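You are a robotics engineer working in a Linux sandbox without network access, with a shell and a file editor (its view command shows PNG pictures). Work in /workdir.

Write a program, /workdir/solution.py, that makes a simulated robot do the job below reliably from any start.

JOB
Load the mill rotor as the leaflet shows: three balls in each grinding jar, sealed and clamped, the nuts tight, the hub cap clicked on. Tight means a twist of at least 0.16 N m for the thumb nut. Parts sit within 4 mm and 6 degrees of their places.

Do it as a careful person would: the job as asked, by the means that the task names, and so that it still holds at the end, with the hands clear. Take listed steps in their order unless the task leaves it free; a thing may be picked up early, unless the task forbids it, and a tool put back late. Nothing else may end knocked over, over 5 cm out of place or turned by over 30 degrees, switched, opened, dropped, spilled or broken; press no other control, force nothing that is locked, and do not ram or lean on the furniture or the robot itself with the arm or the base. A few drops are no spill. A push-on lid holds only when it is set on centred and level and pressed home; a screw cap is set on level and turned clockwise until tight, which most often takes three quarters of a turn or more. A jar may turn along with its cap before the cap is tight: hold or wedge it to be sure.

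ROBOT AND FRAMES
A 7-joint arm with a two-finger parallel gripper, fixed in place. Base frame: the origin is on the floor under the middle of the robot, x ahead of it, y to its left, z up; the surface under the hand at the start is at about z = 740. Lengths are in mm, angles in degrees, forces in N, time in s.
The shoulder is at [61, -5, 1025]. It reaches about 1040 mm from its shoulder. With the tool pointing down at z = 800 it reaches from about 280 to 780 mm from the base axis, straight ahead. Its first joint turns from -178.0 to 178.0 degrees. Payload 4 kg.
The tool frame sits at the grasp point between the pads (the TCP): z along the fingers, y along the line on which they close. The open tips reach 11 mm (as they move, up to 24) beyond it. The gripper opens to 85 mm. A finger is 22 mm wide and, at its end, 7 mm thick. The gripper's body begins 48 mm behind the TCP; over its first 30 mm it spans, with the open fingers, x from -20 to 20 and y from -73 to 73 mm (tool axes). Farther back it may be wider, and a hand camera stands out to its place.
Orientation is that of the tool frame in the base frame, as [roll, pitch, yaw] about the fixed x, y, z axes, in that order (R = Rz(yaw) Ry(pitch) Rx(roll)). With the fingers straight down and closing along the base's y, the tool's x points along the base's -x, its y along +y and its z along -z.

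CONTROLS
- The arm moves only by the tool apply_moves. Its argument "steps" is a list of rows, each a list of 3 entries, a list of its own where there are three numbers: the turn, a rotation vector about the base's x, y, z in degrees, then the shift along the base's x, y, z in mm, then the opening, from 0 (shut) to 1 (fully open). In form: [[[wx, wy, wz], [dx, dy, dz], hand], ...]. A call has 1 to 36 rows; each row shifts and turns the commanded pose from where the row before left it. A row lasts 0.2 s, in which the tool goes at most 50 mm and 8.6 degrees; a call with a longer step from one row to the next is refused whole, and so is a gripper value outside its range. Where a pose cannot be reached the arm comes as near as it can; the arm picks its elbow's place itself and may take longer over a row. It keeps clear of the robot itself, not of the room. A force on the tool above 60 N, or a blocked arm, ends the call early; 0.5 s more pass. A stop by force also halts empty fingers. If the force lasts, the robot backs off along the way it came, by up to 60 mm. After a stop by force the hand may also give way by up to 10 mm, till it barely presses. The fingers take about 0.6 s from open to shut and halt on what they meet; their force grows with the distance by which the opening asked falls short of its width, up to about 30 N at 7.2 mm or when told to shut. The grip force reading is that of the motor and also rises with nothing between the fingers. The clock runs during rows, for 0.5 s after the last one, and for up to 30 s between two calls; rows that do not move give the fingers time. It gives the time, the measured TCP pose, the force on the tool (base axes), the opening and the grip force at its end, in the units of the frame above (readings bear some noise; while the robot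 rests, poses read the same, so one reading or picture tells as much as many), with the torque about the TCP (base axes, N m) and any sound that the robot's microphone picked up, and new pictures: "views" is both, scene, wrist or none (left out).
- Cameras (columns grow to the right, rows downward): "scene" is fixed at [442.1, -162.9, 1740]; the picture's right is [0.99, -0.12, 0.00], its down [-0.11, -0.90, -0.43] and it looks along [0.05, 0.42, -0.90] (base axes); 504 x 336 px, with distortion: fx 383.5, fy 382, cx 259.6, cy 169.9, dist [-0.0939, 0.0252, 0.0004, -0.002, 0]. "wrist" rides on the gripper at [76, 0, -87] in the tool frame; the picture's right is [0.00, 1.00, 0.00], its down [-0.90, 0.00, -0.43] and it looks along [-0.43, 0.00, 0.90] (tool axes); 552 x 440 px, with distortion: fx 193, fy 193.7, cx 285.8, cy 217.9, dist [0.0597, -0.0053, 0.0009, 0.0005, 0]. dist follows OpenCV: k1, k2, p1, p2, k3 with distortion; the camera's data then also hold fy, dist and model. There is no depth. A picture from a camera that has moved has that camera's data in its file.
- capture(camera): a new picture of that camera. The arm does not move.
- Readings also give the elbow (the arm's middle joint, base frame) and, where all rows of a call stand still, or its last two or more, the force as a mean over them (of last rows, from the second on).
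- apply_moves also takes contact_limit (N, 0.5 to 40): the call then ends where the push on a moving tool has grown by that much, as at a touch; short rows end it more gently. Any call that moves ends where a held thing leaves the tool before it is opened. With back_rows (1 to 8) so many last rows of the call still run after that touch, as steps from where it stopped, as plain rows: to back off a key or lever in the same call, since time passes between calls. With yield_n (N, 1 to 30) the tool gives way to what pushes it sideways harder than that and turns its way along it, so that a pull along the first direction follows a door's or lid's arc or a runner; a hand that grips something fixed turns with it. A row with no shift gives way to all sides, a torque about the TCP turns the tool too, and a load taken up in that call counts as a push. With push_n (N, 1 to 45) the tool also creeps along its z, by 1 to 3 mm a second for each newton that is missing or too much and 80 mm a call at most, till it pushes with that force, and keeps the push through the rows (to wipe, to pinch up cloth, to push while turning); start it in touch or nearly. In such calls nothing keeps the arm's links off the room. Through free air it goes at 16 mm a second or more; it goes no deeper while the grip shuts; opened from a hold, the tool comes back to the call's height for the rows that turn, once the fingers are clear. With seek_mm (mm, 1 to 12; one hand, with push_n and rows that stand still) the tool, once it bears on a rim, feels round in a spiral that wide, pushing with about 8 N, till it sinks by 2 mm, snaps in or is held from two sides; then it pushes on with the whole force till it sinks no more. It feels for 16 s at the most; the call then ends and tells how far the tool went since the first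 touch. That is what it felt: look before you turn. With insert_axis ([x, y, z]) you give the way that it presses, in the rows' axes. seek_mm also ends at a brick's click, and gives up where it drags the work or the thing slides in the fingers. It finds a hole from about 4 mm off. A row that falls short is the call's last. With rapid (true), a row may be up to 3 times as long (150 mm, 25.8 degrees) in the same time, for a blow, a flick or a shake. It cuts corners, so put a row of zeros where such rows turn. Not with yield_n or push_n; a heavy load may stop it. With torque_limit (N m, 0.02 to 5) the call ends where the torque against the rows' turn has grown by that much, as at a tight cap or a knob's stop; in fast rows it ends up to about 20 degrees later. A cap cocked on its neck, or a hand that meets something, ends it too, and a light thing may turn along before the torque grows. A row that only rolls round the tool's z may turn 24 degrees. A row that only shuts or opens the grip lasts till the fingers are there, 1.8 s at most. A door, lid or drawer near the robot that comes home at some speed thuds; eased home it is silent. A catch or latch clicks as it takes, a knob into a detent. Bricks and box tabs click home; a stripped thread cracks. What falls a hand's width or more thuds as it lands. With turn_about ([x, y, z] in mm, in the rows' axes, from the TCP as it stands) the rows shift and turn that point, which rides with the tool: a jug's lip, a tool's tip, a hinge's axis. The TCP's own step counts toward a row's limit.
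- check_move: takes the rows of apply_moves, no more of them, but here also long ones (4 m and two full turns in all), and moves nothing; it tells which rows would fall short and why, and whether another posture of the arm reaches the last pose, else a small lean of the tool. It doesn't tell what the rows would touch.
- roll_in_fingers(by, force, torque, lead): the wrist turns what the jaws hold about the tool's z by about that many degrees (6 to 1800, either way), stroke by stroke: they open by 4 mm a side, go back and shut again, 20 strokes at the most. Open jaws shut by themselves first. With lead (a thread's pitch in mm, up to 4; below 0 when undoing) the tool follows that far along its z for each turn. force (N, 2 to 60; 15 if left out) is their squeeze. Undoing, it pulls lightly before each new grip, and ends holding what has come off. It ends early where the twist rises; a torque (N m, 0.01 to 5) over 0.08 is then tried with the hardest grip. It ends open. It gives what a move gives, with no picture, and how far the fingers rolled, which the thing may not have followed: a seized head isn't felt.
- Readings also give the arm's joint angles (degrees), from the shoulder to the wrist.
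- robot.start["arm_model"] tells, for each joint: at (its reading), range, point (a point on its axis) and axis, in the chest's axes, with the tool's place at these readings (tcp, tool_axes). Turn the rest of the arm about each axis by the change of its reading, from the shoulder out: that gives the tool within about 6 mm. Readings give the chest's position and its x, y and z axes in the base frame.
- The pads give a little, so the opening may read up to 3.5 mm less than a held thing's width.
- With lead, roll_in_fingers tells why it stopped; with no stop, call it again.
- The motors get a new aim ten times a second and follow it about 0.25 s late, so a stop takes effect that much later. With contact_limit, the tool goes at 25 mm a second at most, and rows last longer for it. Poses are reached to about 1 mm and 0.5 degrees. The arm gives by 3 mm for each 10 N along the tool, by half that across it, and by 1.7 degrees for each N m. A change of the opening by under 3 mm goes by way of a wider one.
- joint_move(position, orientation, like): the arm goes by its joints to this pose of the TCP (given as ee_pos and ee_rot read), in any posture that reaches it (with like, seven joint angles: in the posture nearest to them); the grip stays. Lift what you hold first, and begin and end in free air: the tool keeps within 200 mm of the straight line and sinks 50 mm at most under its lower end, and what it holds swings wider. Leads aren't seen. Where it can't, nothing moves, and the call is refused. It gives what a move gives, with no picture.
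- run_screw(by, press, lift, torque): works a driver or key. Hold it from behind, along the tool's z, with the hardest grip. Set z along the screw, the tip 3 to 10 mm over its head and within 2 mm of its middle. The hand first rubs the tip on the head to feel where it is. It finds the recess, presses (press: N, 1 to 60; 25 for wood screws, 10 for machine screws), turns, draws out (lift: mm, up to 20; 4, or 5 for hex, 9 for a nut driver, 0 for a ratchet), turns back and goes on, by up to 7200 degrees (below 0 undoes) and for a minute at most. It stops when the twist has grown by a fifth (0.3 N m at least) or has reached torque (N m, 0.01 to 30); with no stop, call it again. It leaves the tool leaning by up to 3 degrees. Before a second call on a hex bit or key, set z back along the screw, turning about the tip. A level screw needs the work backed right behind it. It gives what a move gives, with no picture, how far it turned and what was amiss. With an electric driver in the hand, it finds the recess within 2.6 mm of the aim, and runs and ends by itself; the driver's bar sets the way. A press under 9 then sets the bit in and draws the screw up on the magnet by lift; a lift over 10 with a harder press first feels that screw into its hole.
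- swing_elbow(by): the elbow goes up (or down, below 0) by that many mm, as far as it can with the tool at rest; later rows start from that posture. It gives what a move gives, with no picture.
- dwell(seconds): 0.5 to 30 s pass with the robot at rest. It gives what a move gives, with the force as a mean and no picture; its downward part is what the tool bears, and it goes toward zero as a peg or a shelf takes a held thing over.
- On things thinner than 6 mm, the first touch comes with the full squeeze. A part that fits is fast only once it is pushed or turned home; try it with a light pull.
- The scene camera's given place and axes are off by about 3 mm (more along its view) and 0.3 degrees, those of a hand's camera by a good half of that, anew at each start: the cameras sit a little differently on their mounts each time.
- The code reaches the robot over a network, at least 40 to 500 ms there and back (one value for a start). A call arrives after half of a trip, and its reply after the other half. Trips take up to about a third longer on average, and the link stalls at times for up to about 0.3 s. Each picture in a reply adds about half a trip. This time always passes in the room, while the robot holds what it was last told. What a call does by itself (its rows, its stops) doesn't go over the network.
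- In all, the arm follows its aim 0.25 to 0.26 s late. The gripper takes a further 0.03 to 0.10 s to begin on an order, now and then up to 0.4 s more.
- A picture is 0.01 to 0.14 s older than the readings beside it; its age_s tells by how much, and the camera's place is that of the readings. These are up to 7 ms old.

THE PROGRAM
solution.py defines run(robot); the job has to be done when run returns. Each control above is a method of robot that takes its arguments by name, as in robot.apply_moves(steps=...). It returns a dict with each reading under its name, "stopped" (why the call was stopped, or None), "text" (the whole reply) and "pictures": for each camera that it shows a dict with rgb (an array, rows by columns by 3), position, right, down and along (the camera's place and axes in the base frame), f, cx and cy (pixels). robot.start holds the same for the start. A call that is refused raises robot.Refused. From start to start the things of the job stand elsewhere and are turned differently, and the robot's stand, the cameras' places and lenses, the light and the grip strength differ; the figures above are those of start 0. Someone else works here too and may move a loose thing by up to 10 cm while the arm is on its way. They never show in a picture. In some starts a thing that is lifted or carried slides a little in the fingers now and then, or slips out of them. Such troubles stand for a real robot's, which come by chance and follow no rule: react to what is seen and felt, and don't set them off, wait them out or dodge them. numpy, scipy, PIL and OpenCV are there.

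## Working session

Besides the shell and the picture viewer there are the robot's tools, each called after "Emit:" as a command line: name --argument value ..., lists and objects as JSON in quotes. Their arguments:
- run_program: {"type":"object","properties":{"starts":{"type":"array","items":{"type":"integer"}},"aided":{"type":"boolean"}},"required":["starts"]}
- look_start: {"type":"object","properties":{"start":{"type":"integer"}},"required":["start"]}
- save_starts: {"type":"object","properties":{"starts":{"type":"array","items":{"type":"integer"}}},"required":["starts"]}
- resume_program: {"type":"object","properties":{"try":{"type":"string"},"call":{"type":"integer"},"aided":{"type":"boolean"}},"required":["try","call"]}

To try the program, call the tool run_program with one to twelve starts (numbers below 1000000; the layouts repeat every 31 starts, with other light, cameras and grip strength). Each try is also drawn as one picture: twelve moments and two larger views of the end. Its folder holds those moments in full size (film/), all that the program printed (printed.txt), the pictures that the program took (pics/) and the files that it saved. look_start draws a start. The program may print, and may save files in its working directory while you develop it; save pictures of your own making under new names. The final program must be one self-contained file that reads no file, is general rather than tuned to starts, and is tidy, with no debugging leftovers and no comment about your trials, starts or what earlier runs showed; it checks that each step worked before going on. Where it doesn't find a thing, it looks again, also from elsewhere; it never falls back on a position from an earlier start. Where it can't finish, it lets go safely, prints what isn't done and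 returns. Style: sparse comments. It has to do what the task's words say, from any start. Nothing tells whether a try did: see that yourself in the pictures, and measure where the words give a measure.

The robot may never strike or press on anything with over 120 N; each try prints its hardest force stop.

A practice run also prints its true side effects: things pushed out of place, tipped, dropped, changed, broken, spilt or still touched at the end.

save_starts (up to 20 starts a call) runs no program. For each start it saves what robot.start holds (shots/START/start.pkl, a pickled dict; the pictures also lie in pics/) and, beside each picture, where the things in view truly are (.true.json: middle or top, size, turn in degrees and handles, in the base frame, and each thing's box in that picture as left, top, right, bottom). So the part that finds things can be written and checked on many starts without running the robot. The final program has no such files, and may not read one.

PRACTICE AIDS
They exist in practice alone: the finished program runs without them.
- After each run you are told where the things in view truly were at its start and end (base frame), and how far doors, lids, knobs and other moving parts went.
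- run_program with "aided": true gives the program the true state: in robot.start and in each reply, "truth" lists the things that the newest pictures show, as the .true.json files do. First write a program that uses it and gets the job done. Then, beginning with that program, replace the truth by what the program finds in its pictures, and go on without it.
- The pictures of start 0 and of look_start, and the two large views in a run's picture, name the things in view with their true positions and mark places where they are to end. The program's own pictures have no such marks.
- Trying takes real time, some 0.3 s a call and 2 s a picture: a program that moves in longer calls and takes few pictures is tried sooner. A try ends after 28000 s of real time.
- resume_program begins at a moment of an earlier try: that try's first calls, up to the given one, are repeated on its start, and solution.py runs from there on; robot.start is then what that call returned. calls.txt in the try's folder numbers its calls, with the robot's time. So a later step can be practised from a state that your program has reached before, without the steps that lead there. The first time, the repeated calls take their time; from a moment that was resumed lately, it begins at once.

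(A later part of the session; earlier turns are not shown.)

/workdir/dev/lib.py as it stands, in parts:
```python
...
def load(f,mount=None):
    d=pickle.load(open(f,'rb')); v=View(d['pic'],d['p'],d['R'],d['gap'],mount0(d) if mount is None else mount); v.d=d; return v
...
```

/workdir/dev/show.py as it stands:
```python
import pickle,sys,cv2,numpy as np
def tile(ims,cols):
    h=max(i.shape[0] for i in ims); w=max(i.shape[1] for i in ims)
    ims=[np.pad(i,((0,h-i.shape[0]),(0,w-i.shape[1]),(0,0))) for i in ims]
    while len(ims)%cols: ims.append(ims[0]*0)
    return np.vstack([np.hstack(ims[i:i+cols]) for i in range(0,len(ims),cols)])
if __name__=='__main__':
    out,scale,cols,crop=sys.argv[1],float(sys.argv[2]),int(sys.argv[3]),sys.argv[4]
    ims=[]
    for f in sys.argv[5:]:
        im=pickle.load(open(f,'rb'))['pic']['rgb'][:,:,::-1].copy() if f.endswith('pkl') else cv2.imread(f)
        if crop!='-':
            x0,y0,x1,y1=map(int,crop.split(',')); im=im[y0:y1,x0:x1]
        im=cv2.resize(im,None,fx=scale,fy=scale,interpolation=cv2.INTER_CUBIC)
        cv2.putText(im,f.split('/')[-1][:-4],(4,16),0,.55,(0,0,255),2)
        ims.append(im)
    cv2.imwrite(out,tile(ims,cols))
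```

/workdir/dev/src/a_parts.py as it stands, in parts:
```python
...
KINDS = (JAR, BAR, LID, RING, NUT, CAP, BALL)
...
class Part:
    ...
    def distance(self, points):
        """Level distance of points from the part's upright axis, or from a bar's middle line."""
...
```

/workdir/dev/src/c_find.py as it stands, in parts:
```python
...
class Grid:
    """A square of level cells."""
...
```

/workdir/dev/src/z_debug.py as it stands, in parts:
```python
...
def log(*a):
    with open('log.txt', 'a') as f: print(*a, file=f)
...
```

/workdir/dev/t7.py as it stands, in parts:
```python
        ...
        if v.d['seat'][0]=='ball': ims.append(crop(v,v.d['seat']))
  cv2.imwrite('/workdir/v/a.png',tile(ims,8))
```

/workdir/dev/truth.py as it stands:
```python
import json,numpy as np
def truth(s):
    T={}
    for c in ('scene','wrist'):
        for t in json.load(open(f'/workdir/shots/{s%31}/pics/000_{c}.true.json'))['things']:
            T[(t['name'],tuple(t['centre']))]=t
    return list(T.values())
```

Emit:
run_program --starts '[0,12,22,24]' --aided true

```text
start 0: the program ran to its end; ended at 934 s after 396 calls; force stops 0; side effects: none; picture: runs/016_start0/film.png
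truly, at the start (base frame, mm): mill rotor middle [604.0, 254.0, 798.0], turned -45.0 degrees; grinding jar middle [502.0, 368.0, 767.0], turned -32.0 degrees; grinding ball middle [462.0, 182.0, 756.0], turned 24.0 degrees; grinding ball middle [627.0, -37.0, 748.0], turned -100.0 degrees; grinding ball middle [396.0, 170.0, 748.0], turned 114.0 degrees; seal ring middle [318.0, 293.0, 758.0], turned 45.0 degrees; grinding jar lid middle [427.0, 421.0, 751.0], turned 151.0 degrees; clamp bar middle [773.0, 158.0, 746.0], turned -42.0 degrees; grinding jar middle [476.0, 488.0, 767.0], turned 153.0 degrees; grinding ball middle [275.0, 240.0, 748.0], turned -86.0 degrees; grinding ball middle [375.0, 124.0, 748.0], turned 78.0 degrees; grinding ball middle [698.0, 74.0, 748.0], turned 172.0 degrees; seal ring middle [376.0, 236.0, 758.0], turned 45.0 degrees; grinding jar lid middle [429.0, 299.0, 751.0], turned -60.0 degrees; clamp bar middle [835.0, 127.0, 746.0], turned -39.0 degrees; hub cap middle [536.0, -2.0, 749.0], turned -54.0 degrees
truly, at the end (base frame, mm): mill rotor middle [604.0, 254.0, 798.0], turned -45.0 degrees; grinding jar middle [645.0, 213.0, 791.0], turned -35.0 degrees; seal ring middle [646.0, 214.0, 810.0], turned 46.0 degrees; grinding jar lid middle [644.0, 214.0, 824.0], turned 153.0 degrees; clamp bar middle [645.0, 213.0, 841.0], turned -45.0 degrees; grinding jar middle [562.0, 294.0, 791.0], turned 155.0 degrees; seal ring middle [563.0, 295.0, 810.0], turned 48.0 degrees; grinding jar lid middle [563.0, 295.0, 824.0], turned -58.0 degrees; clamp bar middle [563.0, 295.0, 841.0], turned -45.0 degrees; hub cap middle [604.0, 254.0, 789.0], turned -57.0 degrees; thumb nut middle [615.0, 183.0, 856.0], turned 2.0 degrees; thumb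 nut middle [675.0, 244.0, 856.0], turned 51.0 degrees; thumb nut middle [532.0, 264.0, 856.0], turned -108.0 degrees; thumb nut middle [592.0, 325.0, 856.0], turned -13.0 degrees; leaflet middle [765.0, 414.0, 873.0], turned -45.0 degrees; ball rest middle [472.0, 122.0, 744.0], turned -45.0 degrees
The rotor is loaded.

start 12: the program ran to its end; ended at 1321 s after 590 calls; force stops 0; side effects: none; picture: runs/016_start12/film.png
truly, at the start (base frame, mm): mill rotor middle [699.0, 206.0, 798.0], turned -45.0 degrees; grinding jar middle [631.0, 385.0, 767.0], turned -148.0 degrees; grinding ball middle [585.0, 458.0, 748.0], turned -96.0 degrees; grinding ball middle [652.0, -18.0, 748.0], turned -120.0 degrees; seal ring middle [419.0, 270.0, 758.0], turned 29.0 degrees; grinding jar lid middle [578.0, 294.0, 751.0], turned 37.0 degrees; clamp bar middle [793.0, 104.0, 746.0], turned 137.0 degrees; grinding jar middle [552.0, 412.0, 767.0], turned -139.0 degrees; grinding ball middle [430.0, 366.0, 748.0], turned 160.0 degrees; grinding ball middle [663.0, 43.0, 748.0], turned -74.0 degrees; grinding ball middle [534.0, 159.0, 756.0], turned -160.0 degrees; seal ring middle [459.0, 199.0, 758.0], turned 29.0 degrees; grinding jar lid middle [499.0, 329.0, 751.0], turned -159.0 degrees; clamp bar middle [974.0, 85.0, 746.0], turned -139.0 degrees; hub cap middle [827.0, -2.0, 749.0], turned -143.0 degrees; thumb nut middle [686.0, -79.0, 748.0], turned 139.0 degrees
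truly, at the end (base frame, mm): mill rotor middle [699.0, 207.0, 798.0], turned -45.0 degrees; grinding jar middle [657.0, 247.0, 791.0], turned -143.0 degrees; seal ring middle [657.0, 247.0, 810.0], turned 25.0 degrees; grinding jar lid middle [738.0, 166.0, 824.0], turned 41.0 degrees; clamp bar middle [740.0, 165.0, 841.0], turned 135.0 degrees; grinding jar middle [739.0, 166.0, 791.0], turned -125.0 degrees; seal ring middle [740.0, 167.0, 810.0], turned 26.0 degrees; grinding jar lid middle [656.0, 247.0, 824.0], turned -164.0 degrees; clamp bar middle [657.0, 247.0, 841.0], turned -44.0 degrees; hub cap middle [699.0, 207.0, 789.0], turned -146.0 degrees; thumb nut middle [710.0, 135.0, 856.0], turned -116.0 degrees; thumb nut middle [697.0, -1.0, 748.0], turned 56.0 degrees; thumb nut middle [770.0, 196.0, 857.0], turned -142.0 degrees; thumb nut middle [747.0, -94.0, 748.0], turned 110.0 degrees; large crucible middle [830.0, -93.0, 760.0], turned 45.0 degrees; large crucible lid middle [777.0, -146.0, 750.0], turned 45.0 degrees
Trying again: the jar is not where it was seen
Trying again: the jar has shifted in the fingers
Trying again: the fingers do not get round the clamp bar
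Trying again: the fingers do not get round the clamp bar
Trying again: the thumb nut is not on its stud
Trying again: the thumb nut does not take its thread
Trying again: the thumb nut does not take its thread
Trying again: the thumb nut does not take its thread
Not done: thumb nut, thumb nut, thumb nut

start 22: the program ran to its end; ended at 174 s after 62 calls; force stops 0; side effects: none; picture: runs/016_start22/film.png
truly, at the start (base frame, mm): mill rotor middle [719.0, 120.0, 798.0], turned -51.0 degrees; grinding jar middle [607.0, 283.0, 767.0], turned -160.0 degrees; grinding ball middle [469.0, 17.0, 748.0], turned 124.0 degrees; grinding ball middle [594.0, 191.0, 748.0], turned -23.0 degrees; seal ring middle [417.0, 167.0, 758.0], turned 43.0 degrees; grinding jar lid middle [551.0, 227.0, 751.0], turned 41.0 degrees; clamp bar middle [836.0, 23.0, 746.0], turned -39.0 degrees; grinding jar middle [623.0, 438.0, 767.0], turned 159.0 degrees; grinding ball middle [590.0, -93.0, 748.0], turned -157.0 degrees; grinding ball middle [723.0, -191.0, 748.0], turned -153.0 degrees; grinding ball middle [557.0, 89.0, 756.0], turned 107.0 degrees; seal ring middle [473.0, 106.0, 758.0], turned 43.0 degrees; grinding jar lid middle [493.0, 292.0, 751.0], turned 50.0 degrees; clamp bar middle [868.0, -41.0, 746.0], turned -30.0 degrees; hub cap middle [968.0, 26.0, 749.0], turned -125.0 degrees; thumb nut middle [658.0, -75.0, 748.0], turned 133.0 degrees
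truly, at the end (base frame, mm): mill rotor middle [719.0, 120.0, 798.0], turned -51.0 degrees; grinding jar middle [607.0, 283.0, 767.0], turned -160.0 degrees; grinding ball middle [594.0, 191.0, 748.0], turned -23.0 degrees; grinding ball middle [730.0, -65.0, 748.0], turned 79.0 degrees; seal ring middle [417.0, 167.0, 758.0], turned 43.0 degrees; grinding jar lid middle [551.0, 227.0, 751.0], turned 41.0 degrees; clamp bar middle [836.0, 23.0, 746.0], turned -39.0 degrees; grinding jar middle [623.0, 438.0, 767.0], turned 159.0 degrees; grinding ball middle [723.0, -191.0, 748.0], turned -153.0 degrees; grinding ball middle [557.0, 89.0, 756.0], turned 107.0 degrees; seal ring middle [473.0, 106.0, 758.0], turned 43.0 degrees; clamp bar middle [868.0, -41.0, 746.0], turned -30.0 degrees; hub cap middle [975.0, -54.0, 749.0], turned -132.0 degrees; thumb nut middle [658.0, -75.0, 748.0], turned 133.0 degrees; thumb nut middle [924.0, 66.0, 748.0], turned -156.0 degrees; thumb nut middle [739.0, -133.0, 748.0], turned 172.0 degrees
Trying again: the hub cap is not where it was seen
Trying again: there is no way to take the hub cap
Trying again: there is no way to take the hub cap
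Trying again: there is no way to take the hub cap
Not done: hub cap, jar, jar, ball, ball, ball, ball, ball, ball, seal ring, seal ring, lid, lid, clamp bar, clamp bar, thumb nut, thumb nut, thumb nut, thumb nut

start 24: the program ran to its end; ended at 357 s after 163 calls; force stops 0; side effects: none; picture: runs/016_start24/film.png
truly, at the start (base frame, mm): mill rotor middle [645.0, 289.0, 798.0], turned -45.0 degrees; grinding jar middle [584.0, 451.0, 767.0], turned -143.0 degrees; grinding ball middle [516.0, 195.0, 754.0], turned 21.0 degrees; grinding ball middle [628.0, -27.0, 748.0], turned -142.0 degrees; grinding ball middle [448.0, 191.0, 756.0], turned -156.0 degrees; seal ring middle [323.0, 330.0, 758.0], turned 42.0 degrees; grinding jar lid middle [513.0, 397.0, 751.0], turned -8.0 degrees; clamp bar middle [765.0, 143.0, 746.0], turned -50.0 degrees; grinding jar middle [511.0, 519.0, 767.0], turned 10.0 degrees; grinding ball middle [522.0, 146.0, 756.0], turned 123.0 degrees; grinding ball middle [584.0, 63.0, 748.0], turned -9.0 degrees; grinding ball middle [386.0, 188.0, 748.0], turned -157.0 degrees; seal ring middle [377.0, 269.0, 758.0], turned 42.0 degrees; grinding jar lid middle [432.0, 344.0, 751.0], turned 38.0 degrees; clamp bar middle [819.0, 118.0, 746.0], turned -38.0 degrees; hub cap middle [623.0, 27.0, 749.0], turned -50.0 degrees
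truly, at the end (base frame, mm): mill rotor middle [645.0, 289.0, 798.0], turned -45.0 degrees; grinding jar middle [687.0, 249.0, 791.0], turned -142.0 degrees; grinding ball middle [516.0, 195.0, 754.0], turned 21.0 degrees; grinding ball middle [685.0, 259.0, 780.0], turned 109.0 degrees; grinding ball middle [607.0, 330.0, 780.0], turned -161.0 degrees; seal ring middle [323.0, 330.0, 758.0], turned 42.0 degrees; grinding jar lid middle [513.0, 397.0, 751.0], turned -8.0 degrees; clamp bar middle [765.0, 143.0, 746.0], turned -50.0 degrees; grinding jar middle [605.0, 330.0, 791.0], turned 12.0 degrees; grinding ball middle [522.0, 146.0, 756.0], turned 123.0 degrees; grinding ball middle [693.0, 241.0, 780.0], turned -146.0 degrees; grinding ball middle [677.0, 245.0, 780.0], turned -40.0 degrees; seal ring middle [377.0, 269.0, 758.0], turned 42.0 degrees; grinding jar lid middle [432.0, 344.0, 751.0], turned 38.0 degrees; clamp bar middle [819.0, 118.0, 746.0], turned -38.0 degrees; hub cap middle [645.0, 289.0, 789.0], turned -47.0 degrees
Trying again: the ball is not where it was seen
Trying again: the ball is not where it was seen
Trying again: there is no way to take the ball
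Trying again: the ball is not where it was seen
Trying again: there is no way to take the ball
Not done: ball, ball, seal ring, seal ring, lid, lid, clamp bar, clamp bar, thumb nut, thumb nut, thumb nut, thumb nut
```

```bash
cd /workdir/runs; cat > ../dev/sm.sh <<'E'
#!/bin/bash
# usage: sm.sh run pattern
sed 's/np.float64//g; s/np.float32//g; s/array//g; s/  */ /g' /workdir/runs/$1/log.txt | grep -E "$2" | cut -c1-${3:-150}
E
chmod +x ../dev/sm.sh; for r in 016*; do echo $r $(stat -c %y $r/001* | cut -c12-19) $(stat -c %y $r/calls.log | cut -c12-19); ../dev/sm.sh $r "TROUB|heard (thud|crack|pop)"; done
```

```text
016_start0 08:32:05 08:49:13
016_start12 08:32:07 08:55:10
TROUBLE the jar is not where it was seen
TROUBLE the jar has shifted in the fingers
TROUBLE the fingers do not get round the clamp bar
TROUBLE the fingers do not get round the clamp bar
TROUBLE the thumb nut is not on its stud
TROUBLE the thumb nut does not take its thread
TROUBLE the thumb nut does not take its thread
TROUBLE the thumb nut does not take its thread
016_start22 08:32:05 08:35:17
TROUBLE the hub cap is not where it was seen
TROUBLE there is no way to take the hub cap
TROUBLE there is no way to take the hub cap
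TROUBLE there is no way to take the hub cap
016_start24 08:32:05 08:37:45
TROUBLE the ball is not where it was seen
TROUBLE the ball is not where it was seen
TROUBLE there is no way to take the ball
TROUBLE the ball is not where it was seen
TROUBLE there is no way to take the ball
```

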